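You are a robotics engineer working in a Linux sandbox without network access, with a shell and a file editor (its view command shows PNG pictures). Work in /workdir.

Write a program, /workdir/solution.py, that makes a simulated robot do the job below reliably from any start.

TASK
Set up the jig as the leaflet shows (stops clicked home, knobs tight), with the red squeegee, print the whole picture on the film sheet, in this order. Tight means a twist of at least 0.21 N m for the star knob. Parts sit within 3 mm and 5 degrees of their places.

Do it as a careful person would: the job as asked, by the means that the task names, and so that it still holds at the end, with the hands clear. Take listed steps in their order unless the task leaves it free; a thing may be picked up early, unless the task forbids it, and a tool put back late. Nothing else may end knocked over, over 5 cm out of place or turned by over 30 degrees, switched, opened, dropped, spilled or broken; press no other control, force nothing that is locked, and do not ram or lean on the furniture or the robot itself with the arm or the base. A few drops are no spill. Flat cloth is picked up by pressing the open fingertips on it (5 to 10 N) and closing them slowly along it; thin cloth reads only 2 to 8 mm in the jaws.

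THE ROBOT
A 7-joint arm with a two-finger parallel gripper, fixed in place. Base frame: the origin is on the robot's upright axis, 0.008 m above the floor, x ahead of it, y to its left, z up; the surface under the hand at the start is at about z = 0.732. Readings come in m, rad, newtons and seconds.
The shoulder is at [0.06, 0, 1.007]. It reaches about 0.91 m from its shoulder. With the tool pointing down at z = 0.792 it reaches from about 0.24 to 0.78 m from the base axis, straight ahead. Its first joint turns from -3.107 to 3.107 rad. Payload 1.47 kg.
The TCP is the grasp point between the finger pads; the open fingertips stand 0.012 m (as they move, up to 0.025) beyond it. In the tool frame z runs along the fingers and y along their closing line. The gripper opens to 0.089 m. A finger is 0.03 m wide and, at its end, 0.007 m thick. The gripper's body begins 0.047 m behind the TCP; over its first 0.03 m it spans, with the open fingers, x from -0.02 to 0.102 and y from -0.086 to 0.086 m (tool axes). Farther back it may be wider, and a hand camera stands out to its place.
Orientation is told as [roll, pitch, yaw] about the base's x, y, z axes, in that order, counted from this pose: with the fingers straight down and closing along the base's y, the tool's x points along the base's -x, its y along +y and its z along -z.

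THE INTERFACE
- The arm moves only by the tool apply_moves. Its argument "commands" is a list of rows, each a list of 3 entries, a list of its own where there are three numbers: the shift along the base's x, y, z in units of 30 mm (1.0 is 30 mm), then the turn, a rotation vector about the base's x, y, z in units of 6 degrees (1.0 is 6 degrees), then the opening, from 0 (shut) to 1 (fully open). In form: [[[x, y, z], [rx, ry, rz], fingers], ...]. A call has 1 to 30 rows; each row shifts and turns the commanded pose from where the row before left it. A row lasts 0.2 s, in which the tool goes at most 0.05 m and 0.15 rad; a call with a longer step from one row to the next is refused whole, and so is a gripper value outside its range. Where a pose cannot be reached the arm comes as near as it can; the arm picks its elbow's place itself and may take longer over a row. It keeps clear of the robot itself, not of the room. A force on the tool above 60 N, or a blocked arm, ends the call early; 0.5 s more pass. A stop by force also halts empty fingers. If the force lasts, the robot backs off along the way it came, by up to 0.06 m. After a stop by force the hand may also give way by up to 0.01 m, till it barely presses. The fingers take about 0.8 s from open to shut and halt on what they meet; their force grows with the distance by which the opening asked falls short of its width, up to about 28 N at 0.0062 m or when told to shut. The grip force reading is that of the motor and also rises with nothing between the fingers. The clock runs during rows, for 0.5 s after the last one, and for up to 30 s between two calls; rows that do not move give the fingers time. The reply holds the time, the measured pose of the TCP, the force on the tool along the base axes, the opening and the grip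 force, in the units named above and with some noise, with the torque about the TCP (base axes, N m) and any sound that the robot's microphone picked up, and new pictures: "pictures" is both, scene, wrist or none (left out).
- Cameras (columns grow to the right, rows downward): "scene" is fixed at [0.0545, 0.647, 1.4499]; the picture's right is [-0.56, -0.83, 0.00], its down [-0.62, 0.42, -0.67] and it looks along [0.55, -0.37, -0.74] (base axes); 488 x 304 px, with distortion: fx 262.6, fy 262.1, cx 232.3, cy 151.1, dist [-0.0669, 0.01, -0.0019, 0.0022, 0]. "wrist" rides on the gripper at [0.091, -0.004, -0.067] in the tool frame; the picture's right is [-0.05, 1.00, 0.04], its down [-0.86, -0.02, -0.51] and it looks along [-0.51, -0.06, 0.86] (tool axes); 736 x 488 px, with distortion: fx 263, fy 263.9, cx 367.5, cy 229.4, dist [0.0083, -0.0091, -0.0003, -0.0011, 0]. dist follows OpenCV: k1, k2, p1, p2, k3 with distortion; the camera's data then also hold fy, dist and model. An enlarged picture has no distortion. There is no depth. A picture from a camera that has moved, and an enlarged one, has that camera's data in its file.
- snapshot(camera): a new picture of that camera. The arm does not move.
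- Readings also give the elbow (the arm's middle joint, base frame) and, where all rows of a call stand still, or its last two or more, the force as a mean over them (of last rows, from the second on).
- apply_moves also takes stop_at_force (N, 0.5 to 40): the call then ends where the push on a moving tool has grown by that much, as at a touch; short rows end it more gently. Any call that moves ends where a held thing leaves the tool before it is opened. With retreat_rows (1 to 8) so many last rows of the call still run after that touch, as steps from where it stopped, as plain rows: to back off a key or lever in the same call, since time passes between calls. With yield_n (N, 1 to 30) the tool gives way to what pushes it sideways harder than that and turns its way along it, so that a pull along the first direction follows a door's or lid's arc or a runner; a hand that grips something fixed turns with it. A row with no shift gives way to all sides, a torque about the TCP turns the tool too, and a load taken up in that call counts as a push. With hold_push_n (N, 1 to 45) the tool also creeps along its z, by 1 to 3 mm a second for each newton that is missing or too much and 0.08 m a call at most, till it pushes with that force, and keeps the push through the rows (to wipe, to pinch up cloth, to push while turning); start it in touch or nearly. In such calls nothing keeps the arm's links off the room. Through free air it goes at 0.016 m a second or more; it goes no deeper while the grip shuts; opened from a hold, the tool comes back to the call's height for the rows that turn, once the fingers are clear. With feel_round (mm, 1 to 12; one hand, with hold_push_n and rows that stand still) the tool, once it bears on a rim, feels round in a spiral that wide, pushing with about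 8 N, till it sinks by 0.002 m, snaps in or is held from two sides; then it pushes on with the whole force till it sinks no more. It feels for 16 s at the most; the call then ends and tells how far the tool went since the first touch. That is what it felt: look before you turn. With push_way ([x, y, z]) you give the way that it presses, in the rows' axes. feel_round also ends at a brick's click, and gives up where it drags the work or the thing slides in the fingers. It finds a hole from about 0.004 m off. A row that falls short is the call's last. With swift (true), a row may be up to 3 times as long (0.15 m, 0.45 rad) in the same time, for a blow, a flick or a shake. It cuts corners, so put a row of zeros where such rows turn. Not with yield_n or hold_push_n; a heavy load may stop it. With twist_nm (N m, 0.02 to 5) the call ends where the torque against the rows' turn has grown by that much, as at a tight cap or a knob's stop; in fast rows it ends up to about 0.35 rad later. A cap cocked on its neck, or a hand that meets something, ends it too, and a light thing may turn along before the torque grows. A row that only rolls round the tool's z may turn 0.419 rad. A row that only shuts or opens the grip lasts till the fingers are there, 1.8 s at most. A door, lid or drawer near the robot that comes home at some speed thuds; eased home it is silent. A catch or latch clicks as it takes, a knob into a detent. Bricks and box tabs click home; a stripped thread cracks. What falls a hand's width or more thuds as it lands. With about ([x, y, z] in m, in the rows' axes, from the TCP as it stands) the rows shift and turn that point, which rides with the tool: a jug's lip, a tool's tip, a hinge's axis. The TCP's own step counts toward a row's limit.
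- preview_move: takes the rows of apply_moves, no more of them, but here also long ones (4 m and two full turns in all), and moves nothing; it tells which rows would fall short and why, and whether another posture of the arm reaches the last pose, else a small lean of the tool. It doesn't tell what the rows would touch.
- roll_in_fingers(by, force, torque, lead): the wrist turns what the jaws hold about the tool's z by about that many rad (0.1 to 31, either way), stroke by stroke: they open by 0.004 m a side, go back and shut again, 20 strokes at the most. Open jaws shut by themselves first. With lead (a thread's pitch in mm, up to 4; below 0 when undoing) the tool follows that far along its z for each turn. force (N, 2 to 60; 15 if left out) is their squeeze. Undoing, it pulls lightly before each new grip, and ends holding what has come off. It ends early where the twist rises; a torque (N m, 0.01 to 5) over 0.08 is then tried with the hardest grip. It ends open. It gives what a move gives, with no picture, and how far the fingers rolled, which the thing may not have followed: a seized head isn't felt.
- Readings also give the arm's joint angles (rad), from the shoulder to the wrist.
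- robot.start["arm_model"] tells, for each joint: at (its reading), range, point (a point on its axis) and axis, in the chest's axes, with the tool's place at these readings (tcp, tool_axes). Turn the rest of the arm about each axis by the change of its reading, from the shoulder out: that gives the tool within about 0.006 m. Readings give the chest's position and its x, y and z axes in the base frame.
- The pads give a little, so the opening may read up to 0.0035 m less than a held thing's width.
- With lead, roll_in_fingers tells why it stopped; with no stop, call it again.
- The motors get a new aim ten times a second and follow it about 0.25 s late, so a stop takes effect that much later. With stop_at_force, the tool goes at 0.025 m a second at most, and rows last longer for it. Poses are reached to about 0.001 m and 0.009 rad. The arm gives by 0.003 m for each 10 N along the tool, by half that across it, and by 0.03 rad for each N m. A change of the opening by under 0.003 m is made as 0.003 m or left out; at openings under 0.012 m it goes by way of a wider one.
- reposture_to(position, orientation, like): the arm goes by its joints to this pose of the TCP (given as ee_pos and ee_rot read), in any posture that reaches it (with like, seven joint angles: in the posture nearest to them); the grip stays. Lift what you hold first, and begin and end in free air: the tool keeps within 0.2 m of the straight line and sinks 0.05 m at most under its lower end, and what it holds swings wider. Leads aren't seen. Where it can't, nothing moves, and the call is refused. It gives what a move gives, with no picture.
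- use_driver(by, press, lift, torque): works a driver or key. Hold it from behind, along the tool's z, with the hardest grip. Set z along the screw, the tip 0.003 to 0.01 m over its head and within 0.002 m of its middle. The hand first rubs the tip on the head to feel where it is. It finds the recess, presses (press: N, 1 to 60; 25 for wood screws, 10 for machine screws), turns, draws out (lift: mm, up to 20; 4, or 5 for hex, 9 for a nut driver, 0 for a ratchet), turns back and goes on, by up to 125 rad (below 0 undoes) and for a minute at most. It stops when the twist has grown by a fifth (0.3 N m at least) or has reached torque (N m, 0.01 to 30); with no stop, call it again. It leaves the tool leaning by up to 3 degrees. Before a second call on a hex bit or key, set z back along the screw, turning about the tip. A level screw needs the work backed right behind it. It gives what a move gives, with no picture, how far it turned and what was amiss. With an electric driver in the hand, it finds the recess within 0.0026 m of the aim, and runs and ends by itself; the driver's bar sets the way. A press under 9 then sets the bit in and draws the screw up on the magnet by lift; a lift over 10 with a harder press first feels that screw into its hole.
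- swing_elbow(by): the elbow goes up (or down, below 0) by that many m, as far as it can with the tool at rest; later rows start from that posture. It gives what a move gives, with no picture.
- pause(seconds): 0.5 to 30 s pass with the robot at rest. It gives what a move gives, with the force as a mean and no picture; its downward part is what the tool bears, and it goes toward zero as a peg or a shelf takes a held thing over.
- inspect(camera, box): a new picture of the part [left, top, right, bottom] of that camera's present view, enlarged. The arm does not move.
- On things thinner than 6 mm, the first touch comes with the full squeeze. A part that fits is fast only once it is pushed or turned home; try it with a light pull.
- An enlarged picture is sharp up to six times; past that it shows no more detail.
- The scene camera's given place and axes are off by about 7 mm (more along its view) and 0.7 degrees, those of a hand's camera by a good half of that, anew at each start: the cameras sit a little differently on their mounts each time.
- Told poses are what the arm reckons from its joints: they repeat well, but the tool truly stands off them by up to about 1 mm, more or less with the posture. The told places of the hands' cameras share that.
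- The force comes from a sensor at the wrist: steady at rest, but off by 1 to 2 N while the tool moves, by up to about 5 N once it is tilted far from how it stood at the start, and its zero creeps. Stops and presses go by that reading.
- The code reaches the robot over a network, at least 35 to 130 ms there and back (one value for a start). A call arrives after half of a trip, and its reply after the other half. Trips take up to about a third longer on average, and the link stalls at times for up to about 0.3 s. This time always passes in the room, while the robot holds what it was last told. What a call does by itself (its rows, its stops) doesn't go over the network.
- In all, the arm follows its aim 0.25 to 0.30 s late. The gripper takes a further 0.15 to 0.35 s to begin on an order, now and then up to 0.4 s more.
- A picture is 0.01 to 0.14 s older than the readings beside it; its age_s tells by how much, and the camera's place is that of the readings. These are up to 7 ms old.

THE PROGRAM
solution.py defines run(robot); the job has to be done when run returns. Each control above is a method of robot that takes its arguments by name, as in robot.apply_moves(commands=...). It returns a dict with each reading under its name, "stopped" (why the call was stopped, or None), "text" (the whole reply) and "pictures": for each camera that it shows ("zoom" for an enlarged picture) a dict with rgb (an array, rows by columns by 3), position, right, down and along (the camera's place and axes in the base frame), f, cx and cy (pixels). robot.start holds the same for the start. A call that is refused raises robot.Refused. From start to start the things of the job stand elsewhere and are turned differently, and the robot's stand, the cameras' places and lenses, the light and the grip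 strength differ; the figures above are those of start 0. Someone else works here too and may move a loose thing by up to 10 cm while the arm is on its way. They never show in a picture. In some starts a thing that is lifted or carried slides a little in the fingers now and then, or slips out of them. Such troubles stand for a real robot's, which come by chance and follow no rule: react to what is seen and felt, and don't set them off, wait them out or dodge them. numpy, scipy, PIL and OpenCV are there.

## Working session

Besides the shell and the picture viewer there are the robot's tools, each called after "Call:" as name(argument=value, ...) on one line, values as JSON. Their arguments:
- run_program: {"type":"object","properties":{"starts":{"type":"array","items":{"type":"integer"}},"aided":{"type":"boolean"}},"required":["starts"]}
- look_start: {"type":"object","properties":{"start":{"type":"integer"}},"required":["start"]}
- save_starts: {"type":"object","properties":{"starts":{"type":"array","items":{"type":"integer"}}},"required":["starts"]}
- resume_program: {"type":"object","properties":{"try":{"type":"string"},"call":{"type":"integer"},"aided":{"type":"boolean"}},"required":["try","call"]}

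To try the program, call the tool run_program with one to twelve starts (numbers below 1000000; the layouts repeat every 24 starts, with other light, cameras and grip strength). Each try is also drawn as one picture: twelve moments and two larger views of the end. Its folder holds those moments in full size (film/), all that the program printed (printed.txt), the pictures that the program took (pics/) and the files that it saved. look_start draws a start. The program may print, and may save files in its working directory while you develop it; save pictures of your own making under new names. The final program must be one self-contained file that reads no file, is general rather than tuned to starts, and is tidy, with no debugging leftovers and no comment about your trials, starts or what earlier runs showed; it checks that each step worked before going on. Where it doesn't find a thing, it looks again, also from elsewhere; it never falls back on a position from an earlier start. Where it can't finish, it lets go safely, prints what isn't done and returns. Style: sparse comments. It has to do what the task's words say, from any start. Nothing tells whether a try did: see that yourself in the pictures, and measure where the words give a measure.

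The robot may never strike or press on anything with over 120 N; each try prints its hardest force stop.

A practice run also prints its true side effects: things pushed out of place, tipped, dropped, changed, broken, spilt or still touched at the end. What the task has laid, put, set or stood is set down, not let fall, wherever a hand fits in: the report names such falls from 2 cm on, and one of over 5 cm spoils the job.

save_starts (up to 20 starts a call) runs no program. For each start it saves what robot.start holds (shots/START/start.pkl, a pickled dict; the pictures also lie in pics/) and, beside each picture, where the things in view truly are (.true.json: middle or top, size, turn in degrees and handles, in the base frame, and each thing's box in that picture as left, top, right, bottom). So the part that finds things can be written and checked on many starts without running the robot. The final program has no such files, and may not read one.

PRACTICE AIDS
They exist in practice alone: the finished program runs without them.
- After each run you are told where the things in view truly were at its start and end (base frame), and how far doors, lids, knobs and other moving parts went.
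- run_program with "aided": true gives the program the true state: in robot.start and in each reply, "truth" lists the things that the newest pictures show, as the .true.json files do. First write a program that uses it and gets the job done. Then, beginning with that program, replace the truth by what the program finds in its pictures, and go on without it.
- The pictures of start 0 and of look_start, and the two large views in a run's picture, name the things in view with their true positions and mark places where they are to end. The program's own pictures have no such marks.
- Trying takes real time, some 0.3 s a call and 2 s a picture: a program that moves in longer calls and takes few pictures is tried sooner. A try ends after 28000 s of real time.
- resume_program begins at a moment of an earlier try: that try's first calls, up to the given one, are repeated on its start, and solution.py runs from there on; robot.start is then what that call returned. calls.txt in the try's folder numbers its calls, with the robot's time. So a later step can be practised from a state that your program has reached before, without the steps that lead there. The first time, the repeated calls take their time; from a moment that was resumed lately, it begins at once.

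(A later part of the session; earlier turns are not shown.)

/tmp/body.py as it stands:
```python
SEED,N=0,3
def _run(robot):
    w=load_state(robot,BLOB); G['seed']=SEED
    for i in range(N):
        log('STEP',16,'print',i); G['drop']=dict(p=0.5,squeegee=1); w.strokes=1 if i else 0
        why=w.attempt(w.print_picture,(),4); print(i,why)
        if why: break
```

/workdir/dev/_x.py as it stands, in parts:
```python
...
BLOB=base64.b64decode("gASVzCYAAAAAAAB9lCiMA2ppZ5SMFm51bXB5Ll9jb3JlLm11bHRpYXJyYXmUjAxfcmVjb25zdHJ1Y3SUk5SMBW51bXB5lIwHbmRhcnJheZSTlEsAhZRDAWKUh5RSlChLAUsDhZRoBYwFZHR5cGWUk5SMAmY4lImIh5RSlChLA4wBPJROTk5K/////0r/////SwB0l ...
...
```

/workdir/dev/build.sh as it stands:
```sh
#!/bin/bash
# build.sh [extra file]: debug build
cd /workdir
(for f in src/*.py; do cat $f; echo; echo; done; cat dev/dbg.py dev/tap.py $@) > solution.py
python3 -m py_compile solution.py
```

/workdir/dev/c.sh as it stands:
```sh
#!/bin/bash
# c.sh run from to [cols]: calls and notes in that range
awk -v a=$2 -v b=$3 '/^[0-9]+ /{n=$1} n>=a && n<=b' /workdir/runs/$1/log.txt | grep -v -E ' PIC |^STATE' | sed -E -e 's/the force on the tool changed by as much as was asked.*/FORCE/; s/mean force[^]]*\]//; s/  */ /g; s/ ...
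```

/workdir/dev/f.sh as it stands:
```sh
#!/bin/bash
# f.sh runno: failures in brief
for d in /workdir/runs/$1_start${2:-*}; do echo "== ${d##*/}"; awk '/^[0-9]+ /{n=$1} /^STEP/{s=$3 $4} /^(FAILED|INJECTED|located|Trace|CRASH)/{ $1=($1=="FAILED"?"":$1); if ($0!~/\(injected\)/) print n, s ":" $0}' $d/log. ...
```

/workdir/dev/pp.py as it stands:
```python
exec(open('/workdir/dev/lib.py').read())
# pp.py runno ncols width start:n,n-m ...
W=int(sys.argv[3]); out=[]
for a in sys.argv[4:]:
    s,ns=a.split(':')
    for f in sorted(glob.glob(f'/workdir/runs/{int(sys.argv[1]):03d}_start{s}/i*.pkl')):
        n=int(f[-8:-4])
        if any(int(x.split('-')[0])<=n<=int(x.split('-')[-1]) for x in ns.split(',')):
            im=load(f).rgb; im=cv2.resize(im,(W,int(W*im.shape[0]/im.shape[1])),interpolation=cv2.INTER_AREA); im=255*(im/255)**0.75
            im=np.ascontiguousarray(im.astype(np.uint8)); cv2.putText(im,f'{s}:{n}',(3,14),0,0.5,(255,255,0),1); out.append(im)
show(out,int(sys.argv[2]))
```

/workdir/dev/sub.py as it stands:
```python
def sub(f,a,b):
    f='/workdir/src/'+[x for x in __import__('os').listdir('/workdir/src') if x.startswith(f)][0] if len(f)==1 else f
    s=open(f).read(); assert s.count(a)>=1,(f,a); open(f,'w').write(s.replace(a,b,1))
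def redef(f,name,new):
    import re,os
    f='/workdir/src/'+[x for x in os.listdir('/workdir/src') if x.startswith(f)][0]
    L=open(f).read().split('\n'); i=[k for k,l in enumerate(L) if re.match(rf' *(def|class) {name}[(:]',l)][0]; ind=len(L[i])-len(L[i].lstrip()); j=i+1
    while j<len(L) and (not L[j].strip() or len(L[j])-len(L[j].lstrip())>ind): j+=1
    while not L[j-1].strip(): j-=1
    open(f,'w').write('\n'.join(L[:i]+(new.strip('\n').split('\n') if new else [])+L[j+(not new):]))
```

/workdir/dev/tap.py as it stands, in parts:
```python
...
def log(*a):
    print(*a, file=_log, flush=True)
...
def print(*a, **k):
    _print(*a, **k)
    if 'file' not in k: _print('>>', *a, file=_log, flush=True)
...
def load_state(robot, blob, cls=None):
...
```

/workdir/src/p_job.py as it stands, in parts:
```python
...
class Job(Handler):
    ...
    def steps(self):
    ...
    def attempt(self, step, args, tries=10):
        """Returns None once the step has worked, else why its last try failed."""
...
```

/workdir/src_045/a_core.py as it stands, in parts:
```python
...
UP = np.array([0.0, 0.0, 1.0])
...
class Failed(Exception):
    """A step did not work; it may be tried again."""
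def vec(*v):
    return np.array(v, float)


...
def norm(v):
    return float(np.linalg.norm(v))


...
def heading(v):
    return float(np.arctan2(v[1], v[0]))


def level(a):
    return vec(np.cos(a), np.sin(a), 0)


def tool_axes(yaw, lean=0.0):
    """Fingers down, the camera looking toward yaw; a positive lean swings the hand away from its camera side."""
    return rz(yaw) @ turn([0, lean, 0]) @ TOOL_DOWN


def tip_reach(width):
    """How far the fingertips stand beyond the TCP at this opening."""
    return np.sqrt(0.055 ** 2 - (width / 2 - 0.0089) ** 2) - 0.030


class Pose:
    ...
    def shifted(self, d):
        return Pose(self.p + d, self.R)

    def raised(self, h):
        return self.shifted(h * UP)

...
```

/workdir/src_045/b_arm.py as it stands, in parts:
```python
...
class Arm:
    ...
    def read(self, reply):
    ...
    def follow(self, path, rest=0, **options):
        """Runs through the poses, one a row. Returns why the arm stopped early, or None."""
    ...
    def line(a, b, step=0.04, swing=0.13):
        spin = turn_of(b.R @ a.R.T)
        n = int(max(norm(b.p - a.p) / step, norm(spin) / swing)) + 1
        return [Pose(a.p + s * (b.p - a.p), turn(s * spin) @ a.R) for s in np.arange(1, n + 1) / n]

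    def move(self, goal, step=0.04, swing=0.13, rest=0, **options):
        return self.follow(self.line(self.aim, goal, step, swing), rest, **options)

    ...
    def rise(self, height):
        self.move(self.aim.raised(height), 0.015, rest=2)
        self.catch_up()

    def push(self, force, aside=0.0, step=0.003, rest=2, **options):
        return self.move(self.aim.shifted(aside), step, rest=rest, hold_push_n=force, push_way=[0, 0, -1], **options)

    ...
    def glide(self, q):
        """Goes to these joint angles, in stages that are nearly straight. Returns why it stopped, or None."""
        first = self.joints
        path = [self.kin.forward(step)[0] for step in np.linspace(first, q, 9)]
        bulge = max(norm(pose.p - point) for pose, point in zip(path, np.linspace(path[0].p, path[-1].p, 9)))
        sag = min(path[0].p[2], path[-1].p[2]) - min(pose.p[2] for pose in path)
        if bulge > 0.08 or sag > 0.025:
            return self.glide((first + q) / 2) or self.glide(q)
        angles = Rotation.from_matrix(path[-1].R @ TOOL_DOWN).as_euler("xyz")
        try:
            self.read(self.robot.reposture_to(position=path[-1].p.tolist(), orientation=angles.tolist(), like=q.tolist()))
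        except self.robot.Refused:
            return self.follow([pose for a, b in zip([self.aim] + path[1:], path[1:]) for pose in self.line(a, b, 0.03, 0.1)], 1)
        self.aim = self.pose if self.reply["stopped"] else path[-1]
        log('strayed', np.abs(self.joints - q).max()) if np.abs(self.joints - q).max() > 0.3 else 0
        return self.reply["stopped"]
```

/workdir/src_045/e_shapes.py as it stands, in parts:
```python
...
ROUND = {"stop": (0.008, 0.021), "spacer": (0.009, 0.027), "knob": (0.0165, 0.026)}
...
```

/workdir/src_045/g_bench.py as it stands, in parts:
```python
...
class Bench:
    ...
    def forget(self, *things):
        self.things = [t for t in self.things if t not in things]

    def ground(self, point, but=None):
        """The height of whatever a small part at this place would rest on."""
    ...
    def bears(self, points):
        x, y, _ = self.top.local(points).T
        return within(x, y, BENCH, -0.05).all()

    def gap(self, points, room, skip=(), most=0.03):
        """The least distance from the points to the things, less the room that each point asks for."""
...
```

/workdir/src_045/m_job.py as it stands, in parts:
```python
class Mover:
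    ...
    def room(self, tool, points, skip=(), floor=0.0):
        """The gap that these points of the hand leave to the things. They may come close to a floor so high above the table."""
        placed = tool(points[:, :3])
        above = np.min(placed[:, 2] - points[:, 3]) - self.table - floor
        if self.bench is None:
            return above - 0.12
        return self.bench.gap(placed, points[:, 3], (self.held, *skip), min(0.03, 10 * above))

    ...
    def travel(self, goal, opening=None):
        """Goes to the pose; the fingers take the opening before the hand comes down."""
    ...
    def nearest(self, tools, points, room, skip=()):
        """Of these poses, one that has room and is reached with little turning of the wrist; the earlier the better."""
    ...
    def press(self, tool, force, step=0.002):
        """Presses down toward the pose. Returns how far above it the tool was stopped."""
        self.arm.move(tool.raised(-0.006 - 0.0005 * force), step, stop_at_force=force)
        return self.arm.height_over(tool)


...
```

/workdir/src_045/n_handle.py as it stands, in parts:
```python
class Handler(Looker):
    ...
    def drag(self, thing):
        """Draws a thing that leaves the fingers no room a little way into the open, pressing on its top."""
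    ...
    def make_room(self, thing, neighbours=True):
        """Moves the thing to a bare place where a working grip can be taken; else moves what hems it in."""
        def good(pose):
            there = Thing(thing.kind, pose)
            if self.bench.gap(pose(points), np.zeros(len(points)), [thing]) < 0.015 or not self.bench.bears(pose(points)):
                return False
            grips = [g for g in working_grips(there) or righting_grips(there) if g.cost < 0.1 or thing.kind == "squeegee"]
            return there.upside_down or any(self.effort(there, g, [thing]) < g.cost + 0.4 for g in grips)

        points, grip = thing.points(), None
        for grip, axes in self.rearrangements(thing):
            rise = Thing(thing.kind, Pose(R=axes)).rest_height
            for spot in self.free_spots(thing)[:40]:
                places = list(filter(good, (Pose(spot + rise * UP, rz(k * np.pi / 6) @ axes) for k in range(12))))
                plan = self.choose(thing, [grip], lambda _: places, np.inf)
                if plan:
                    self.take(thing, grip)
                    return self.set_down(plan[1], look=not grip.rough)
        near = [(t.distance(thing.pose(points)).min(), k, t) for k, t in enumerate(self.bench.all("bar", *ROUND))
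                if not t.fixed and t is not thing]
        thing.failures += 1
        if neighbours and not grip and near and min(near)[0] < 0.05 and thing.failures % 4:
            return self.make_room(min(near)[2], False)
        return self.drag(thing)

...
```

View /workdir/v/a.png

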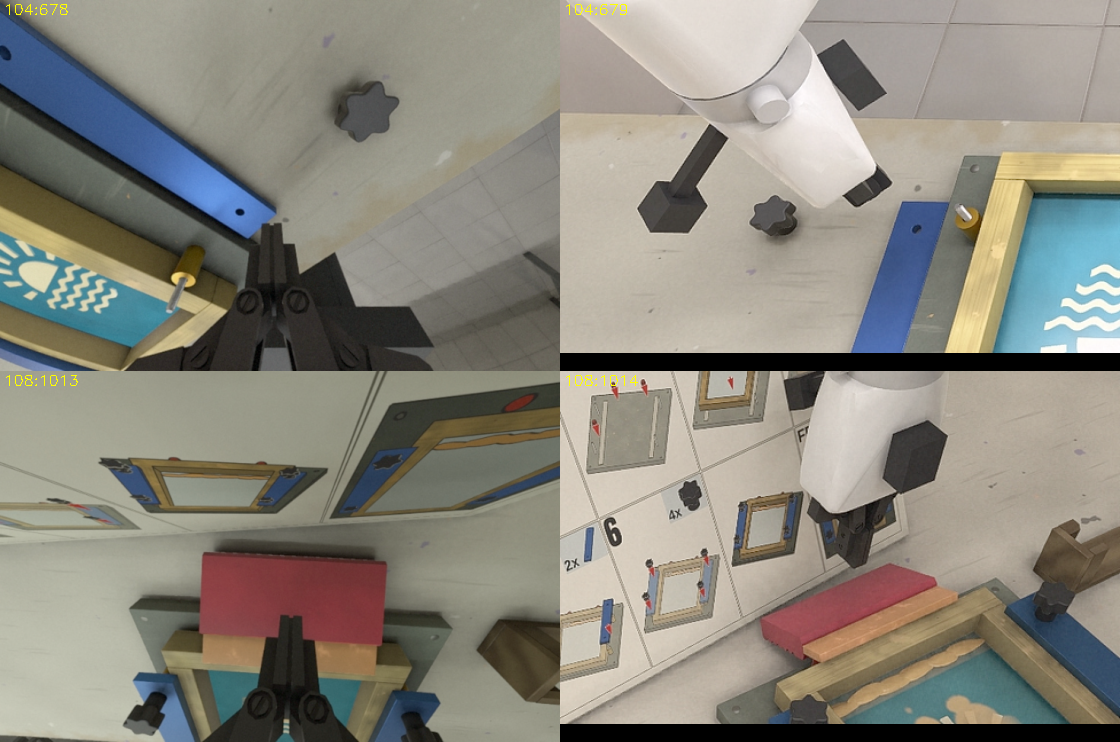

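```bash
cd /workdir && grep -E "^(61[6-9]|620) " runs/047_start104/log.txt | sed -E 's/ q \[[^]]*\]//' | cut -c1-260; grep -l "drag/push" runs/0*/log.txt; cat src/e_shapes.py
```

```text
616 1029s mount/put_bar/make_room/drag/poke/travel/climb  command=2 p [-106.3 -183.8   43.5] r [0.0, 0.003, -3.135] F [-0.4  0.3 -0.3] T [-0.04 -0.07 -0.01] w0.0 g19.9
617 1033s mount/put_bar/make_room/drag/press  command=14 stop_at=4 p [-106.4 -183.8   17.6] r [0.0, 0.003, -3.135] F [-0.7  0.3 -0.6] T [-0.06 -0.11 -0.02] w0.0 g20.4
618 1035s mount/put_bar/make_room/drag/push  command=11 hold_pu=5 push_wa=[0, 0, -1] p [-105.9 -208.    15.3] r [-0.002, -0.002, -3.133] F [-1.8  3.7  5.5] T [ 0.06 -0.04 -0.02] w0.0 g22.4 mean force: [-3.97, 1.23, 5.55]
619 1037s mount/put_bar/make_room/drag/rise  command=5 p [-106.1 -208.7   53.9] r [-0.001, 0.002, -3.133] F [-0.8  0.4 -0.6] T [-0.06 -0.11 -0.02] w0.0 g20.2 mean force: [-0.82, -0.39, -0.45]
620 1040s mount/put_bar/find/search/views_from/look_down/hover/travel/glide reposture_to  p [-149.3 -241.6  203.1] r [0.0, 0.452, -1.642] F [-0.8  0.1 -0.7] T [-0.01 -0.15 -0.06] w0.0 g20.7
runs/047_start104/log.txt
runs/047_start108/log.txt
runs/047_start51/log.txt
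def rings(*profile, sides=40):
    angles = np.arange(sides) * 2 * np.pi / sides
    return np.array([(r * np.cos(a), r * np.sin(a), z) for r, z in profile for a in angles]) * MM


def knob_pieces():
    angles = np.radians(np.arange(-18, 19, 4.5))
    lobe = np.array([(14.3 + 2.0 * np.cos(6 * a)) * level(a) for a in angles] + [vec(8, 7.5, 0), vec(8, -7.5, 0)]) * MM
    lobe = np.r_[lobe + 3 * MM * UP, lobe + 12.5 * MM * UP]
    return [rings((9, -13), (9, 3)), rings((12.3, 3), (12.3, 12.5))] + [lobe @ rz(k * np.pi / 3) for k in range(6)]


def centred(x, y, z):
    return (-x / 2, x / 2), (-y / 2, y / 2), (-z / 2, z / 2)


# Each thing in its own frame: round ones about z, a stop's hole toward -z, the screen's ink toward +x.
ROUND = {"stop": (0.008, 0.021), "spacer": (0.009, 0.027), "knob": (0.0165, 0.026)}
BOXES = {
    "bar": [centred(0.220, 0.040, 0.009)],
    "screen": [((-0.145, 0.145), (y - 0.0125, y + 0.0125), (-0.0125, 0.0125)) for y in (-0.1025, 0.1025)]
    + [((x - 0.0125, x + 0.0125), (-0.115, 0.115), (-0.0125, 0.0125)) for x in (-0.1325, 0.1325)]
    + [((-0.125, 0.125), (-0.095, 0.095), (-0.0125, -0.0105))],
    "squeegee": [((-0.011, 0.011), (-0.075, 0.075), (-0.022, 0.049)), centred(0.008, 0.15, 0.098)],
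    "holder": [((-0.024, 0.024), (-0.086, 0.086), (0, 0.009))]
    + [((-0.024, 0.024), (y - 0.014, y + 0.014), (0, 0.058)) for y in (-0.072, 0.072)],
    "leaflet": [((-0.004, 0.29), (-0.204, 0.204), (-0.06, 0.003))],
    "wall": [((0.45, 0.6), (-1, 1), (0, 1)), ((0.37, 0.6), (0.25, 1), (0, 0.09))],
    "column": [((-0.065, 0.065), (-0.065, 0.065), (-0.4, 0.05))],
    "jig": [PLATE + ((-PLATE_HEIGHT, 0),)] + [strip + ((0, STRIP_HEIGHT),) for strip in STRIPS]
    + [((p[0] - 0.003, p[0] + 0.003), (p[1] - 0.003, p[1] + 0.003), (0, h))
       for places, h in ((PINS, PIN_HEIGHT), (STUDS, STUD_HEIGHT)) for p in places],
}
HANDLE = (0.011, (-0.019, 0.046)), (0.008, (0, 0.0485)), (0.0045, (-0.0225, 0))
PIECES = {"stop": [rings((8, -10.5), (8, 9.2), (7, 10.5))], "spacer": [rings((9, -13.5), (9, 13.5))],
          "knob": knob_pieces(), **{kind: [box_corners(*b) for b in boxes] for kind, boxes in BOXES.items()},
          "squeegee": [np.concatenate([box_corners((-x, x), (-0.075, 0.075), z) for x, z in HANDLE])]}
MESH = (-0.120, 0.095), (-0.090, 0.090)
ON_SIDE = turn([0, np.pi / 2, 0])


def above_blade(corners, eye):
    """The squeegee's handle without what its blade hides from this place."""
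    behind = np.maximum(0.0045 - corners[:, 0] * np.sign(eye[0]), 0)
    return np.c_[corners[:, :2], np.maximum(corners[:, 2], behind * (-0.0225 - eye[2]) / max(abs(eye[0]), 0.1) - 0.0225)]


class Thing:
    def __init__(self, kind, pose, quality=1.0, size=1.0):
        self.kind, self.pose, self.quality = kind, pose, quality
        self.boxes = size * np.array(BOXES.get(kind, []))
        self.pieces = [size * piece for piece in PIECES[kind]]
        self.corners = np.concatenate(self.pieces)
        self.fixed = kind in ("jig", "holder", "leaflet", "wall", "column")
        self.way_known = self.fallen = False
        self.failures, self.bad_grips = 0, []

    @property
    def lying(self):
        return abs(self.pose.R[2, 2]) < 0.7

    @property
    def upside_down(self):
        return self.kind in ("stop", "knob") and self.pose.R[2, 2] < -0.7

    @property
    def rest_height(self):
        """How high its middle is above its lowest point."""
        return -np.min(self.corners @ self.pose.R[2])

    def distances(self, points):
        """How far the points are from each of the thing's pieces; below zero within it."""
        q = self.pose.local(points)
        if self.kind in ROUND:
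            radius, height = ROUND[self.kind]
            gaps = [np.c_[np.hypot(q[:, 0], q[:, 1]) - radius, np.abs(q[:, 2]) - height / 2]]
        else:
            gaps = [np.maximum(np.min(box, 1) - q, q - np.max(box, 1)) for box in self.boxes]
        return np.array([np.linalg.norm(np.maximum(g, 0), axis=1) + np.minimum(g.max(1), 0) for g in gaps])

    def distance(self, points):
        return self.distances(points).min(0)

    def points(self):
        if self.kind in ROUND:
            radius, height = np.array(ROUND[self.kind]) / MM
            return rings(*[(radius, z) for z in np.linspace(-height / 2, height / 2, 5)], sides=16)
        return np.concatenate([skin((x, y, z[0]), (x, y, z[1]), 0.012) for x, y, z in self.boxes])

    def hulls(self, view, chosen=True):
        for piece in itertools.compress(self.pieces, np.broadcast_to(chosen, len(self.pieces))):
            if self.kind == "squeegee":
                piece = above_blade(piece, self.pose.local(view.pose.p))
            if view.pose.local(self.pose(piece))[:, 2].max() > 0:
                pixels = view.project(self.pose(piece))
                order = cv2.convexHull(pixels.astype(np.float32), returnPoints=False)[:, 0]
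                yield piece[order], pixels[order]

    def mask(self, view, grow=0.0, chosen=True):
        mask = np.zeros(view.rgb.shape[:2], np.uint8)
        rim = int(min(2 * grow * view.f[0] / max(view.pose.local(self.pose.p)[2], 0.1), 200))
        for _, pixels in self.hulls(view, chosen):
            hull = np.round(pixels).astype(np.int32)
            cv2.fillConvexPoly(mask, hull, 1)
            if rim:
                cv2.polylines(mask, [hull], True, 1, rim)
        return mask > 0

    def outline(self, view, count=150):
        """Evenly spread points of the thing, in its own frame, that lie on its outline in the view, with the normals there."""
        hulls = list(self.hulls(view))
        if not hulls:
            return np.zeros((0, 3)), np.zeros((0, 2))
        corners, pixels = (np.concatenate(part) for part in zip(*hulls))
        firsts = np.cumsum([0] + [len(hull) for hull, _ in hulls])
        following = np.arange(1, len(pixels) + 1)
        following[firsts[1:] - 1] = firsts[:-1]
        sides = pixels[following] - pixels
        normals = unit(np.c_[sides[:, 1], -sides[:, 0]])
        ends, gap = np.r_[0, np.cumsum(np.linalg.norm(sides, axis=1))], 2 * np.ptp(pixels, axis=0).sum() / count
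        at = np.interp(np.arange(gap / 4, ends[-1], gap / 2), ends, np.arange(len(ends)))
        i, share = at.astype(int) % len(pixels), at[:, None] % 1
        spots = pixels[i] + share * sides[i] + 0.3 * normals[i]
        free = np.maximum.reduceat(spots @ normals.T - np.sum(pixels * normals, 1), firsts[:-1], axis=1).min(1) > 0
        kept = np.flatnonzero(free)[np.unique(spots[free] // gap @ (1, 1e4), return_index=True)[1]]
        return (corners[i] + share * (corners[following[i]] - corners[i]))[kept], normals[i][kept]

    def mesh_border(self, view):
        """The same for the border of a screen's teal area, which the frame hides in part."""
        eye, opening, parts = self.pose.local(view.pose.p), centred(0.24, 0.18, 0)[:2], []
        for (own, z), (other, other_z) in itertools.permutations([(MESH, -0.0103), (opening, 0.012)]):
            edges = rectangle_edges(*own, z)
            through = eye + (edges[:, 0] - eye) * (eye[2] - other_z) / (eye[2] - z)
            parts.append(edges[within(through[:, 0], through[:, 1], other, 0.0005)])
        edges, R = np.concatenate(parts), self.pose.R
        return edges[:, 0], view.edge_normals(self.pose(edges[:, 0]), edges[:, 1] @ R.T, edges[:, 2] @ R.T)[1]
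```

```bash
cd /workdir && for f in runs/0[2-4]*/log.txt; do awk -v f=${f:5:13} '/^STEP/{s=$3 $4} /left the tool/ && !/injected/ && /^[0-9]/{n=split($3,a,"/"); match($0,/ p \[[^]]*\]/); print f, s, $1, a[n-2] "/" a[n-1] "/" a[n], substr($0,RSTART,RLENGTH)}' $f; done | cut -c1-130; echo; grep -c "take/jaws" runs/0[2-4]*/log.txt | awk -F: '{s+=$2} END{print s, "picks"}'
```

```text
022_start0/lo spacer1 138 fit_spacer/carry/travel  p [ -22.2 -223.3   93. ]
022_start0/lo spacer3 242 set_down/carry/travel  p [   5.8 -273.9   52.6]
022_start1/lo stop1 106 fit_stop/carry/travel  p [ 87.4 -56.2  71.5]
022_start1/lo stop1 121 fit_stop/carry/travel  p [119.8 -57.3 101.4]
022_start4/lo stop1 54 fit_stop/carry/travel  p [153.7  39.1  47.4]
024_start1/lo spacer4 258 carry/travel/climb  p [-110.3 -497.    63. ]
027_start0/lo bar1 281 carry/travel/glide  p [ 10.8 102.4 143.8]
035_start15/l screen 174 carry/travel/climb  p [ 25.3 266.6 101. ]
035_start15/l spacer3 277 carry/travel/glide  p [ 191.1 -197.   102.4]
035_start15/l spacer3 376 carry/travel/glide  p [  29.7 -249.8   54.8]
035_start15/l spacer3 416 carry/travel/climb  p [  29.5 -250.3   54.8]
035_start19/l bar1 341 carry/travel/climb  p [ -32.3 -367.8  128.1]
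036_start20/l spacer1 764 carry/travel/glide  p [ 71.  258.5  69.2]
036_start20/l spacer2 862 travel/glide/glide  p [ -81.8 -275.4   71.4]
037_start11/l knob4 753 carry/travel/climb  p [ -85.8 -128.8  104.9]
038_start12/l stop1 65 carry/travel/climb  p [163.   41.8  59.3]
038_start12/l stop2 163 carry/travel/climb  p [163.3 -43.6  60.5]
040_start0/lo spacer1 205 carry/travel/climb  p [ -44.9 -248.7   77.4]
041_start55/l bar1 653 put_bar/take/jaws  p [24.3 74.7 59.2]
041_start73/l spacer2 446 carry/travel/climb  p [ -12.4 -244.    85.6]
046_start99/l spacer2 308 carry/travel/climb  p [  64.2 -257.2   93. ]

1315 picks
```

```bash
cd /workdir && cat > /tmp/e.py <<'EOF'
exec(open('dev/sub.py').read())
redef('n','drag','''
    def nudges(self, thing):
        """Where the fingertips may come down, and how they go on: a round part is drawn by its top, a long one pushed by its end."""
        pose, axis = thing.pose, thing.corners.max(0).argmax()
        if thing.kind in ROUND:
            for way in heading(pose.R[:, 2]) + vec(0, np.pi) if thing.lying else pose.yaw + np.arange(8) * np.pi / 4:
                yield pose.p + thing.rest_height * UP, [0.025 * level(way)]
            return
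        for way, slant in itertools.product(heading(pose.R[:, axis]) + vec(0, np.pi), (0, 0.7, -0.7)):
            spot = pose.p - (thing.corners.max() + 0.022) * level(way)
            spot[2] = max(self.bench.ground(spot) + 0.0025, pose.p[2] - 0.012)
            yield spot, [0.018 * level(way), 0.06 * level(way + slant)]

    def nudge(self, thing):
        """Moves a thing that leaves the fingers no room toward the open."""
        def openness(nudge):
            there = top + sum(nudge[1])
            return self.bench.gap(there, np.zeros(len(top)), [thing]) + 0.1 * norm(there.mean(0) - self.jig.p) + self.bench.bears(there)

        arm, top = self.arm, thing.pose(thing.points())
        top[:, 2] = top[:, 2].max()
        nudges = sorted(self.nudges(thing), key=openness, reverse=True)
        for spot, shifts in nudges[:len(nudges) // 3 + 1]:
            try:
                tool = self.poke(spot, shifts, [thing])
            except Failed:
                continue
            if thing.kind in ROUND:
                self.press(tool, 4)
                arm.push(5, shifts[0])
            else:
                any(arm.move(tool.shifted(sum(shifts[:k])), 0.004, stop_at_force=6) for k in range(3))
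            arm.rise(0.04)
            return self.bench.forget(thing)
        raise Failed(f"no way to take the {thing.kind}")
''')
sub('n','return self.drag(thing)','return self.nudge(thing)')
redef('m','poke','''
    def poke(self, point, shifts=(), skip=()):
        """Brings the shut fingertips over the point, with room to shift on. Returns the tool's pose that has them on it."""
        tools, points = [], self.hand.points(0.0)
        for lean, k in itertools.product((0, 0.15, -0.15, 0.3, -0.3), range(8)):
            R = tool_axes(self.jig.yaw + k * np.pi / 4, lean)
            tools.append(Pose(point + 0.008 * UP - R @ vec(-0.013 * np.sign(lean), 0, tip_reach(0)), R))
        for shift in itertools.accumulate(shifts):
            tools = [tool for tool in tools if self.room(tool.shifted(shift), points, skip) > 0.003]
        tool = self.nearest(tools, points, 0.003)
        self.travel(tool.raised(0.01), 0.0)
        return tool.raised(-0.008)
''')
EOF
python3 /tmp/e.py; cat dev/mk.py; cat dev/sq.py; grep -n STATE runs/047_start104/log.txt | tail -1;  grep -n STATE runs/047_start108/log.txt | tail -1; sed -n '560,570p' runs/047_start104/calls.txt; grep -E "^(56[3-9]|57[0-1]) " runs/047_start104/log.txt | cut -c1-100;  grep -E "^(889|89[0-9]) " runs/047_start108/log.txt | cut -c1-100
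```

```text
import sys,base64
# mk.py run state body.py -> dev/_x.py
b=open(f'/workdir/runs/{sys.argv[1]}/{sys.argv[2]}.state','rb').read()
open('/workdir/dev/_x.py','w').write(f'import base64\nWork=Job\nBLOB=base64.b64decode("{base64.b64encode(b).decode()}")\n'+open(sys.argv[3]).read()+'''
def run(robot):
    try: _run(robot)
    except Exception: log(traceback.format_exc()); print('CRASH', traceback.format_exc()[-400:])
''')
import os; os.system('/workdir/dev/build.sh dev/_x.py'); os.system(f'grep "STATE {sys.argv[2]} " /workdir/runs/{sys.argv[1]}/log.txt')
def _run(robot):
    w=load_state(robot,BLOB); G['seed']=SEED
    for i in range(N):
        log('STEP',16,'print',i); G['drop']=dict(p=0.5,squeegee=1); w.strokes=1 if i else 0
        why=w.attempt(w.print_picture,(),4); print(i,why)
        if why: break
690:STATE s10 after call 551
1083:STATE s16 after call 867
560 936.8 s snapshot
561 939.3 s apply_moves
562 941.2 s apply_moves
563 943.7 s apply_moves
564 946.7 s apply_moves
565 948.1 s apply_moves
566 948.2 s snapshot
567 948.3 s inspect
568 949.1 s apply_moves
569 950.5 s apply_moves
570 951.7 s apply_moves
563 944s mount/put_bar/carry/travel/climb  command=6 p [ -13.6 -473.7  127. ] r [-0.002, -0.002, -2.
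565 948s mount/put_bar/carry/travel/glide reposture_to  p [  -0.4 -127.5  127.2] r [-0.003, 0.005, -
566 snap PIC i0566
567 snap/scene_zoom PIC i0567
568 949s let_go/jaws  command=1 p [  -0.4 -127.5  127.2] r [-0.003, 0.005, -2.344] F [-0.9 -0.3 -0.5
569 950s let_go/jaws  command=1 p [  -0.5 -127.6  127.2] r [-0.003, 0.005, -2.344] F [-0.5 -0.1 -0.4
570 952s let_go/rise  command=3 p [  -0.4 -127.5  127.2] r [-0.003, 0.005, -2.344] F [-0.6 -0.3 -0.4
571 953s let_go/search/views_from/look_down/hover/travel/glide reposture_to  p [ -53.1 -111.1  202.5
889 2118s print_picture/stroke/rise  command=6 p [-81.2  -0.9 131.5] r [0.0, -0.003, 1.644] F [ 0.  
891 2122s print_picture/stroke/carry/travel/glide reposture_to  p [108.2   0.3 136.2] r [0.0, -0.007
892 snap PIC i0892
893 snap/scene_zoom PIC i0893
894 2123s let_go/jaws  command=1 p [108.2   0.3 136.2] r [0.0, -0.007, 1.644] F [ 0.2 -0.5  1. ] T [
895 2124s let_go/jaws  command=1 p [108.2   0.3 136.2] r [0.0, -0.007, 1.644] F [ 0.2 -0.5  0.9] T [
896 2126s let_go/rise  command=3 p [108.2   0.3 136.2] r [0.0, -0.007, 1.644] F [ 0.3 -0.3  1. ] T [
897 2128s let_go/search/views_from/look_down/hover/travel/glide reposture_to  p [ 53.  -11.  205.9] 
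898 2130s let_go/search/views_from/look_down/hover/travel/jaws  command=1 p [ 53.2 -11.  206.1] r [0
899 2132s let_go/search/views_from/look_down/hover/travel/climb  command=2 p [ 53.2 -11.  206.1] r [
```

```bash
cd /workdir && cat > /tmp/e.py <<'EOF'
exec(open('dev/sub.py').read())
sub('n','any(arm.move(tool.shifted(sum(shifts[:k])), 0.004, stop_at_force=6) for k in range(3))','arm.through([tool.shifted(sum(shifts[:k])) for k in range(3)], 0.004, stop_at_force=6)')
redef('b','move','''
    def through(self, goals, step=0.04, swing=0.13, rest=0, **options):
        path = [pose for a, b in zip([self.aim] + goals, goals) for pose in self.line(a, b, step, swing)]
        return self.follow(path, rest, **options)

    def move(self, goal, step=0.04, **options):
        return self.through([goal], step, **options)
''')
sub('b','return self.follow([pose for a, b in zip([self.aim] + path[1:], path[1:]) for pose in self.line(a, b, 0.03, 0.1)], 1)','return self.through(path[1:], 0.03, 0.1, 1)')
EOF
python3 /tmp/e.py; grep -n "\.move(" src/*.py | sed -E 's/.*\.move\(//' | sort | uniq | cut -c1-110
cat > dev/res.py <<'EOF'
def _run(robot):
    w=load_state(robot,BLOB); w.arm.aim=w.arm.pose; w.arm.opening=w.arm.width
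    name,step,args=next(x for k,x in enumerate(w.steps()) if k==K); log('STEP',K,name)
    print(w.attempt(step,args(),TRIES))
EOF
(echo "K,TRIES=10,2"; cat dev/res.py) > /tmp/body.py; python3 dev/mk.py 047_start104 s10 /tmp/body.py
```

```text
arm.aim.raised(-0.006), 0.002)
arm.aim.shifted(-clear + 0.0005 * UP), 0.001, stop_at_force=6)
goal, rest=1)
middle)
middle.shifted(side * 0.0027 * middle.R[:, 1]), 0.003, rest=2)
self.aim.raised(height), 0.015, rest=2)
self.aim.shifted(aside), step, rest=rest, hold_push_n=force, push_way=[0, 0, -1], **options)
tool, 0.005, rest=1, stop_at_force=6) and arm.height_over(tool) > 0.003:
tool, 0.005, rest=1, stop_at_force=6):
tool, 0.005, stop_at_force=4):
tool, 0.02)
tool.raised(-0.006 - 0.0005 * force), step, stop_at_force=force)
tool.raised(0.04), 0.01)
tool.shifted(way), 0.005, stop_at_force=10)
STATE s10 after call 551
```

Call:
resume_program(try="047_start104", call=570, aided=true)

```text
start 104: the program ran to its end; ended at 1301 s after 172 calls; force stops 0; side effects: none; picture: runs/048_start104/film.png
truly, at the start (base frame, m): teal printing screen middle [0.157, 0.604, 0.762], turned -10.0 degrees; brass spacer middle [0.503, 0.119, 0.763], turned 90.0 degrees; brass spacer middle [0.492, 0.174, 0.763], turned 7.0 degrees; brass spacer middle [0.588, 0.163, 0.763], turned -83.0 degrees; brass spacer middle [0.623, 0.226, 0.763], turned -149.0 degrees; clamp bar middle [0.647, 0.063, 0.754], turned -51.0 degrees; clamp bar middle [0.725, 0.008, 0.754], turned -68.0 degrees; register stop middle [0.663, 0.233, 0.757], turned -154.0 degrees; register stop middle [0.803, -0.035, 0.757], turned 97.0 degrees; register stop middle [0.53, 0.203, 0.757], turned -69.0 degrees; star knob middle [0.604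, 0.422, 0.762], turned -73.0 degrees; star knob middle [0.594, 0.471, 0.762], turned -173.0 degrees; star knob middle [0.732, 0.312, 0.762], turned 147.0 degrees; star knob middle [0.404, 0.105, 0.762], turned 53.0 degrees; red squeegee middle [0.712, 0.241, 0.806], turned -45.0 degrees; film sheet middle [0.391, 0.343, 0.767], its own corners [[0.253, 0.324, 0.767], [0.374, 0.205, 0.767], [0.529, 0.362, 0.767], [0.407, 0.481, 0.767]], 100% lying open
truly, at the end (base frame, m): teal printing screen middle [0.4, 0.353, 0.791], turned -44.0 degrees; brass spacer middle [0.547, 0.32, 0.781], turned 63.0 degrees; brass spacer middle [0.428, 0.199, 0.781], turned -123.0 degrees; brass spacer middle [0.258, 0.368, 0.806], turned 142.0 degrees; clamp bar middle [0.306, 0.439, 0.815], turned -45.0 degrees; clamp bar middle [0.487, 0.259, 0.806], turned 136.0 degrees; register stop middle [0.461, 0.5, 0.778], turned -39.0 degrees; register stop middle [0.547, 0.416, 0.778], turned 171.0 degrees; star knob middle [0.604, 0.422, 0.762], turned -73.0 degrees; star knob middle [0.594, 0.471, 0.762], turned -173.0 degrees; star knob middle [0.631, 0.16, 0.762], turned -93.0 degrees; star knob middle [0.404, 0.105, 0.762], turned 53.0 degrees; red squeegee middle [0.712, 0.241, 0.806], turned -45.0 degrees; film sheet middle [0.391, 0.343, 0.767], its own corners [[0.253, 0.324, 0.767], [0.374, 0.205, 0.767], [0.529, 0.362, 0.767], [0.407, 0.481, 0.767]], 100% lying open
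None
```

```bash
cd /workdir && dev/f.sh 048; grep -E "^sits|nudge|caught|slip_on [0-9-]" runs/048_start104/log.txt | grep -v travel | sed -E 's/ q \[[^]]*\]//; s/ r \[[^]]*\]//; s/ T \[[^]]*\]//' | cut -c1-200; grep -E "^sits|^STEP|^INJ" runs/047_start104/log.txt | sed -n '14,42p' | cut -c1-110
```

```text
== 048_start104
571 bar2:located bar 0.81 5 [ 14. -186. -11.] [-0. 0.14 0.99] | 599 bar2:located bar 0.84 5 [ 85. -185. -13.] [ 0. -0.01 1. ]  [-0.2 -1. -0.4] tilt 180 | 644 bar2:located bar 0.75 5 [ 156. -183. -13.] [-0.01 0.08 1. ]  [ 0.7 -0.1 -0.3] tilt 180 | 661 bar2: the bar did not go on | 668 bar2: let_go no clear way (+2) | 701 bar2:located bar 0.71 5 [-74. -87. 37.] [-0.06 -0.03 1. ] TRUE-off tool [0. 0.1 0.9] tilt 176
579 1014s mount/put_bar/make_room/nudge/through  command=26 stop_at=6 p [ -39.7 -184.1    9.4] F [-1.6  0.   0. ] w0.0 g18.2
580 1015s mount/put_bar/make_room/nudge/rise/through  command=5 p [ -40.5 -183.8   48.5] F [-0.4  0.1 -0.5] w0.0 g18.5 mean force: [-0.66, -0.3, -0.37]
624 1136s mount/put_bar/make_room/nudge/through  command=26 stop_at=6 p [  31.3 -184.5    8.6] F [-1.3  0.2 -0.3] w0.0 g18.8
625 1137s mount/put_bar/make_room/nudge/rise/through  command=5 p [  30.9 -184.8   48.7] F [-0.8  0.1 -0.8] w0.0 g19.2 mean force: [-0.72, -0.48, -0.53]
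slip_on 0.011413034681780565
slip_on 0.00971303468178053
sits bar 0.0 0.0 TRUE-off tool [-71.6 -20.2 -38.5] tilt 176
slip_on 0.007000293321989148
sits bar 0.89 0.0034479507899044526 TRUE-off jig [-4.   0.7  6.3] tilt 168
STEP 4 screen
INJECTED screen 0 10
sits screen 0.69 0.00608963660924694 TRUE-off jig [ 30.4 298.3 -10.7] tilt 3
sits screen 1.0 0.0011818477122847448 TRUE-off jig [ 0.1  0.  -0.7] tilt 0
STEP 5 spacer 1
sits spacer 0.98 0.0019366045884904191 TRUE-off jig [0.  1.7 0.3] tilt 0
STEP 6 spacer 2
INJECTED spacer 8 10
sits spacer 0.01 0.005169499149552806 TRUE-off jig [ 45.3  75.4 -23.7] tilt 90
INJECTED spacer 16 23
sits spacer 0.01 0.004586648716372584 TRUE-off jig [ 69.9  98.4 -23.7] tilt 90
INJECTED spacer 2 9
sits spacer 0.01 0.005231303285999566 TRUE-off jig [116.7 107.9 -23.7] tilt 90
sits spacer 0.99 0.0004716252053944909 TRUE-off jig [0.4 0.  0.3] tilt 180
STEP 7 spacer 3
sits spacer 0.99 0.0007834449240441924 TRUE-off jig [1.  0.7 0.3] tilt 0
STEP 8 spacer 4
sits spacer 0.98 0.0007124150793214847 TRUE-off jig [0.5 0.2 0.3] tilt 0
STEP 9 bar 1
sits bar 0.98 0.0006144018297618292 TRUE-off jig [ 0.5 -0.7 -0.7] tilt 0
STEP 10 bar 2
INJECTED bar 7 9
sits bar 0.0 0.0 TRUE-off jig [ -5.3 -57.1 -45.7] tilt 180
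sits bar 0.0 0.0 
sits bar 0.0 0.0 
sits bar 0.0 0.0 
sits bar 0.0 0.0 
sits bar 0.0 0.0 
sits bar 0.0 0.0 TRUE-off jig [ -4.6 -62.1 -45.7] tilt 180
```

View /workdir/runs/048_start104/film.png

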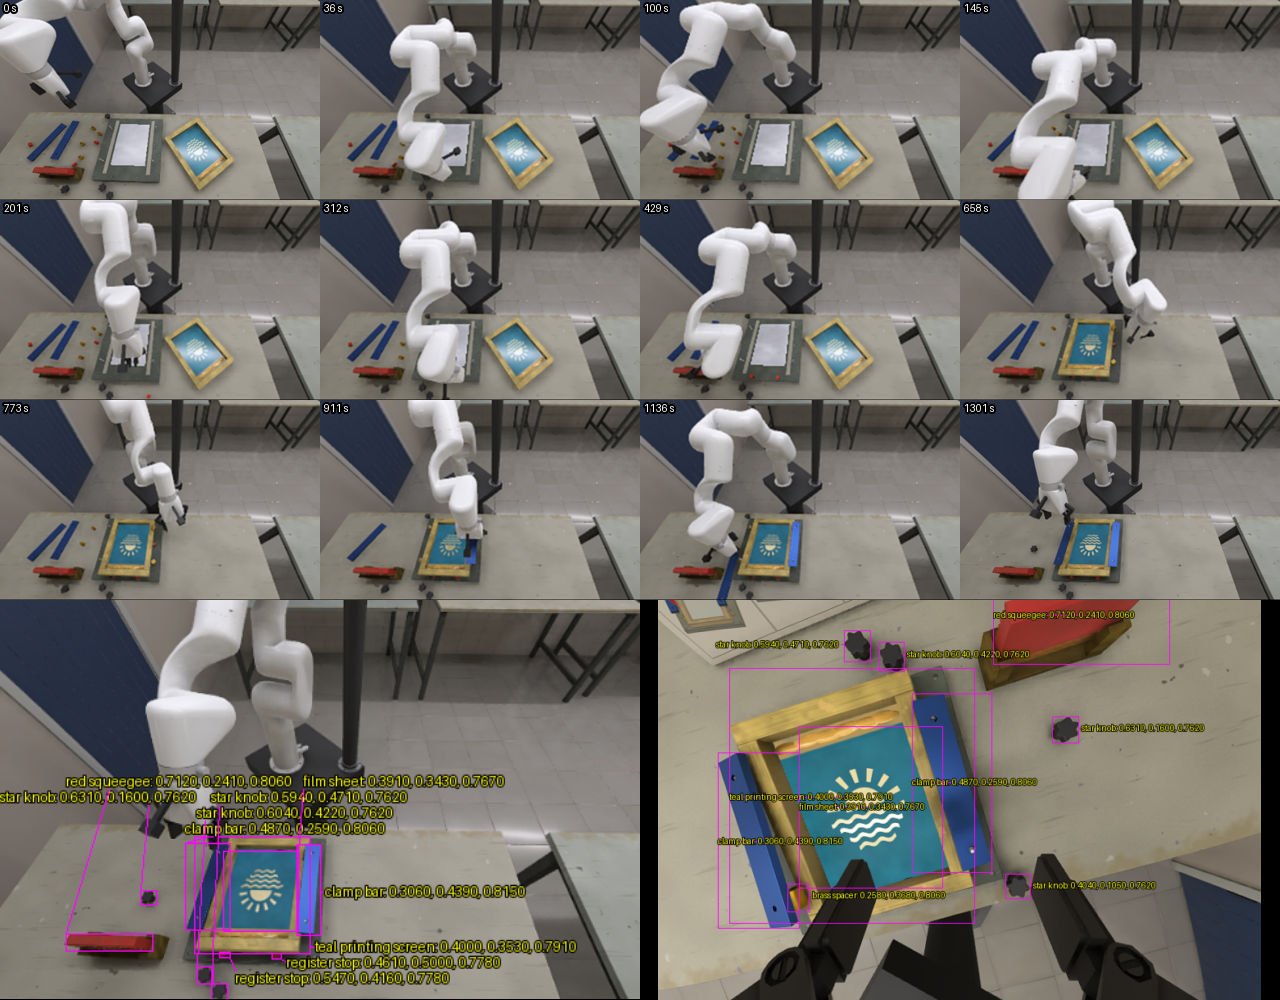

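```bash
cd /workdir && dev/c.sh 048_start104 645 676 200
```

```text
645 1168s put_bar/find/look_down/hover/travel/glide reposture_to p [104. -166.2 170.2] F [-1.1 -0.1 -1.5] w88.8 g0.0
646 1169s put_bar/find/look_down/hover/travel/climb n2 p [104.5 -166.1 170.1] F [-1.2 -0.3 -1.1] w88.8 g0.2 
fit bar 0.98 1.0 [0. -0.3 0.] 0.0 T jig [0.9 0.1 -0.3] tilt 180
649 1174s put_bar/take/travel/glide reposture_to p [190.7 -187.9 75.3] F [-0.7 0. -0.6] w88.8 g0.0
650 1176s put_bar/take/travel/jaws n1 p [190.8 -187.8 75.2] F [-0.4 -0.1 -0.7] w53.5 g0.1 
651 1177s put_bar/take/travel/climb n2 p [190.7 -188. 46.1] F [-0.7 0. -0.1] w53.5 g0.0
fit bar 0.92 1.0 [-0.7 -0.3 0.] 0.0 T jig [1.6 -0.3 -0.3] tilt 180
653 1180s put_bar/take/through n9 stop_at=6 p [190.9 -184.2 8.4] F [-0.4 -0.1 -0.6] w53.5 g0.1
654 1181s put_bar/take/jaws n1 p [190.8 -184.6 8.5] F [-0.8 0.1 -0.7] w40.3 g27.8 
655 1183s put_bar/carry/travel/climb n4 p [191.6 -184.7 83.2] F [-0.6 -0.1 -2.6] w40.3 g27.4
656 1185s put_bar/carry/travel/glide reposture_to p [34.3 -127.2 93.4] F [-0.4 -0.1 -2.9] w40.3 g28.0
657 1186s put_bar/carry/travel/climb n2 p [34.7 -127.4 93.3] F [-0.5 -0.3 -3.] w40.3 g28.0 
fit bar 0.89 0.96 [-0.8 -1.5 -1.2] 0.01 T tool [2. -0.9 -0.4] tilt 175
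slid 0.0024 T tool [0.4 -0.5 0.8] tilt 175
659 1188s put_bar/slip_on/press/through n12 stop_at=4 p [35.3 -127. 71.3] F [-0.4 -0.1 -2.7] w40.3 g28.6 stopped in row 8: FORCE
660 1201s put_bar/slip_on/push/through n3 hold_pu=6 feel_ro=4 p [32.8 -128.1 65.6] F [-0.3 -0.1 -0.9] w40.1 g27.6 the tool went since the first touch: [-0.001, -0.0024, -0.0052] stopped in row 3: it s
slip_on 0.0114
661 1218s put_bar/slip_on/push/through n3 hold_pu=12 feel_ro=7 p [34.5 -128.6 63.9] F [-7.8 0.3 7.7] w40.1 g27.6 the tool went since the first touch: [0.0015, 0.0009, -0.0013]
slip_on 0.0097
FAILED mount the bar did not go on
664 1219s jaws n1 p [34.5 -128.6 63.9] F [-7.7 0.4 8.2] w40.1 g27.5 
665 1221s rise/through n7 p [36.3 -127.3 119.4] F [-0.4 0.1 -2.9] w40.1 g28.6 
666 1224s set_down/carry/travel/glide reposture_to p [191. -184.9 83.7] F [-0.4 0. -2.5] w40.1 g28.1
667 1225s set_down/carry/travel/climb n3 p [190.7 -185. 38.6] F [-0.6 0.1 -3.] w40.1 g28.3
fit bar 0.97 0.96 [-0.3 -0.5 -2.7] 0.07 T tool [0.2 -0.3 -0.1] tilt 174
slid 0.0101 T tool [-0.3 0. 2.5] tilt 174
FAILED let_go no clear way
671 1226s jaws n1 p [190.6 -184.9 38.5] F [-0.6 0.5 -2.6] w40.1 g27.8 
672 1228s rise/through n6 p [191.3 -185.4 98.8] F [-0.6 0.1 -2.9] w40.1 g28.0 
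FAILED let_go no clear way
675 1229s jaws n1 p [191.2 -185.4 98.5] F [-0.7 0. -2.7] w40.1 g28.3 
676 1230s rise/through n3 p [191.3 -185.3 98.5] F [-0.7 0.3 -2.8] w40.1 g27.7 
FAILED let_go no clear way
```

```bash
cd /workdir && dev/c.sh 048_start104 677 742 150 | grep -v "travel/climb\|travel/jaws" | head -60; python3 dev/pp.py 048 2 560 104:662-663,677-678
```

```text
679 1234s sits/hover/travel/glide reposture_to p [-52.2 -110.8 194.8] F [-0.9 0.2 -3.2] w40.1 g27.3
sits bar 0.0 0.0 T tool [-71.6 -20.2 -38.5] tilt 176
683 1238s put_bar/find/look_down/hover/travel/glide reposture_to p [103.3 -166.4 197.4] F [-1.1 0.4 -1.3] w88.8 g0.0
 gone bar [155. -184. 33.] 1.0 0.0
687 1244s put_bar/find/locate/views_from/look_down/hover/travel/glide reposture_to p [-95.3 -129.4 189.8] F [-0.5 0.2 -0.9] w88.8 g0.2
690 1248s put_bar/find/locate/views_aslant/travel/glide reposture_to p [-183.2 -43.3 235.2] F [-0.7 0.3 -1.] w88.8 g0.2
693 1254s put_bar/find/locate/views_aslant/travel/glide reposture_to p [-115.9 -200.6 235.1] F [-0.5 0.5 -0.9] w88.8 g0.1
696 1258s put_bar/find/locate/views_aslant/travel/glide reposture_to p [41.7 -132.5 234.6] F [-0.5 0.5 -1.1] w88.8 g0.0
699 1261s put_bar/find/locate/views_aslant/travel/glide reposture_to p [-26.7 23.7 235.4] F [-0.6 0.6 -1.3] w88.8 g0.1
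located bar 0.71 5 [-74. -87. 37.] [-0.06 -0.03 1.] T tool [0. 0.1 0.9] tilt 176
702 1265s put_bar/find/look_down/hover/travel/glide reposture_to p [-106.3 -132.4 219.5] F [-0.7 0.4 -1.] w88.8 g0.1
fit bar 0.97 1.0 [0.1 -0.3 0.] 0.0 T tool [-0.2 0. 0.9] tilt 176
706 1273s put_bar/take/travel/glide reposture_to p [-98.5 -83.1 97.2] F [-0.3 0.6 -0.8] w88.8 g0.0
fit bar 0.89 0.5 [-0.4 -0.7 0.] 0.0 T tool [0.9 -0.6 0.8] tilt 176
710 1278s put_bar/take/through n9 stop_at=6 p [-98.9 -81.8 59.8] F [-0.4 0.6 -0.9] w54.0 g0.0
711 1280s put_bar/take/jaws n1 p [-99. -81.9 59.9] F [-1.1 0.4 0.3] w40.1 g27.4 
713 1283s put_bar/carry/travel/glide reposture_to p [-23.9 -127. 96.5] F [-0.1 0.7 -3.] w40.1 g28.0
fit bar 0.99 0.5 [0.1 -0.2 -0.8] 0.01 T tool [0.4 -0.2 -0.4] tilt 179
slid 0.0015 T tool [0.5 -0. 0.5] tilt 179
716 1286s put_bar/slip_on/press/through n12 stop_at=4 p [-24.2 -126.6 69.6] F [-0.3 0.6 -3.1] w40.1 g27.9 stopped in row 9: FORCE
717 1294s put_bar/slip_on/push/through n3 hold_pu=6 feel_ro=4 p [-25.9 -126.9 64.3] F [0.1 0.9 0.5] w40.1 g27.6 the tool went since the first touch: [
slip_on 0.0070
718 1295s put_bar/release/jaws n1 p [-26. -126.8 64.3] F [-0.4 0.7 -0.7] w49.7 g0.1 
719 1297s put_bar/release/rise/through n6 p [-25.8 -126.9 109.2] F [-0.2 0.6 -0.9] w49.7 g0.1 
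720 1299s sits/hover/travel/glide reposture_to p [-52.4 -110.7 194.8] F [-1.1 0.3 -1.6] w49.7 g0.1
sits bar 0.89 0.0034 T jig [-4. 0.7 6.3] tilt 168
>> None
```

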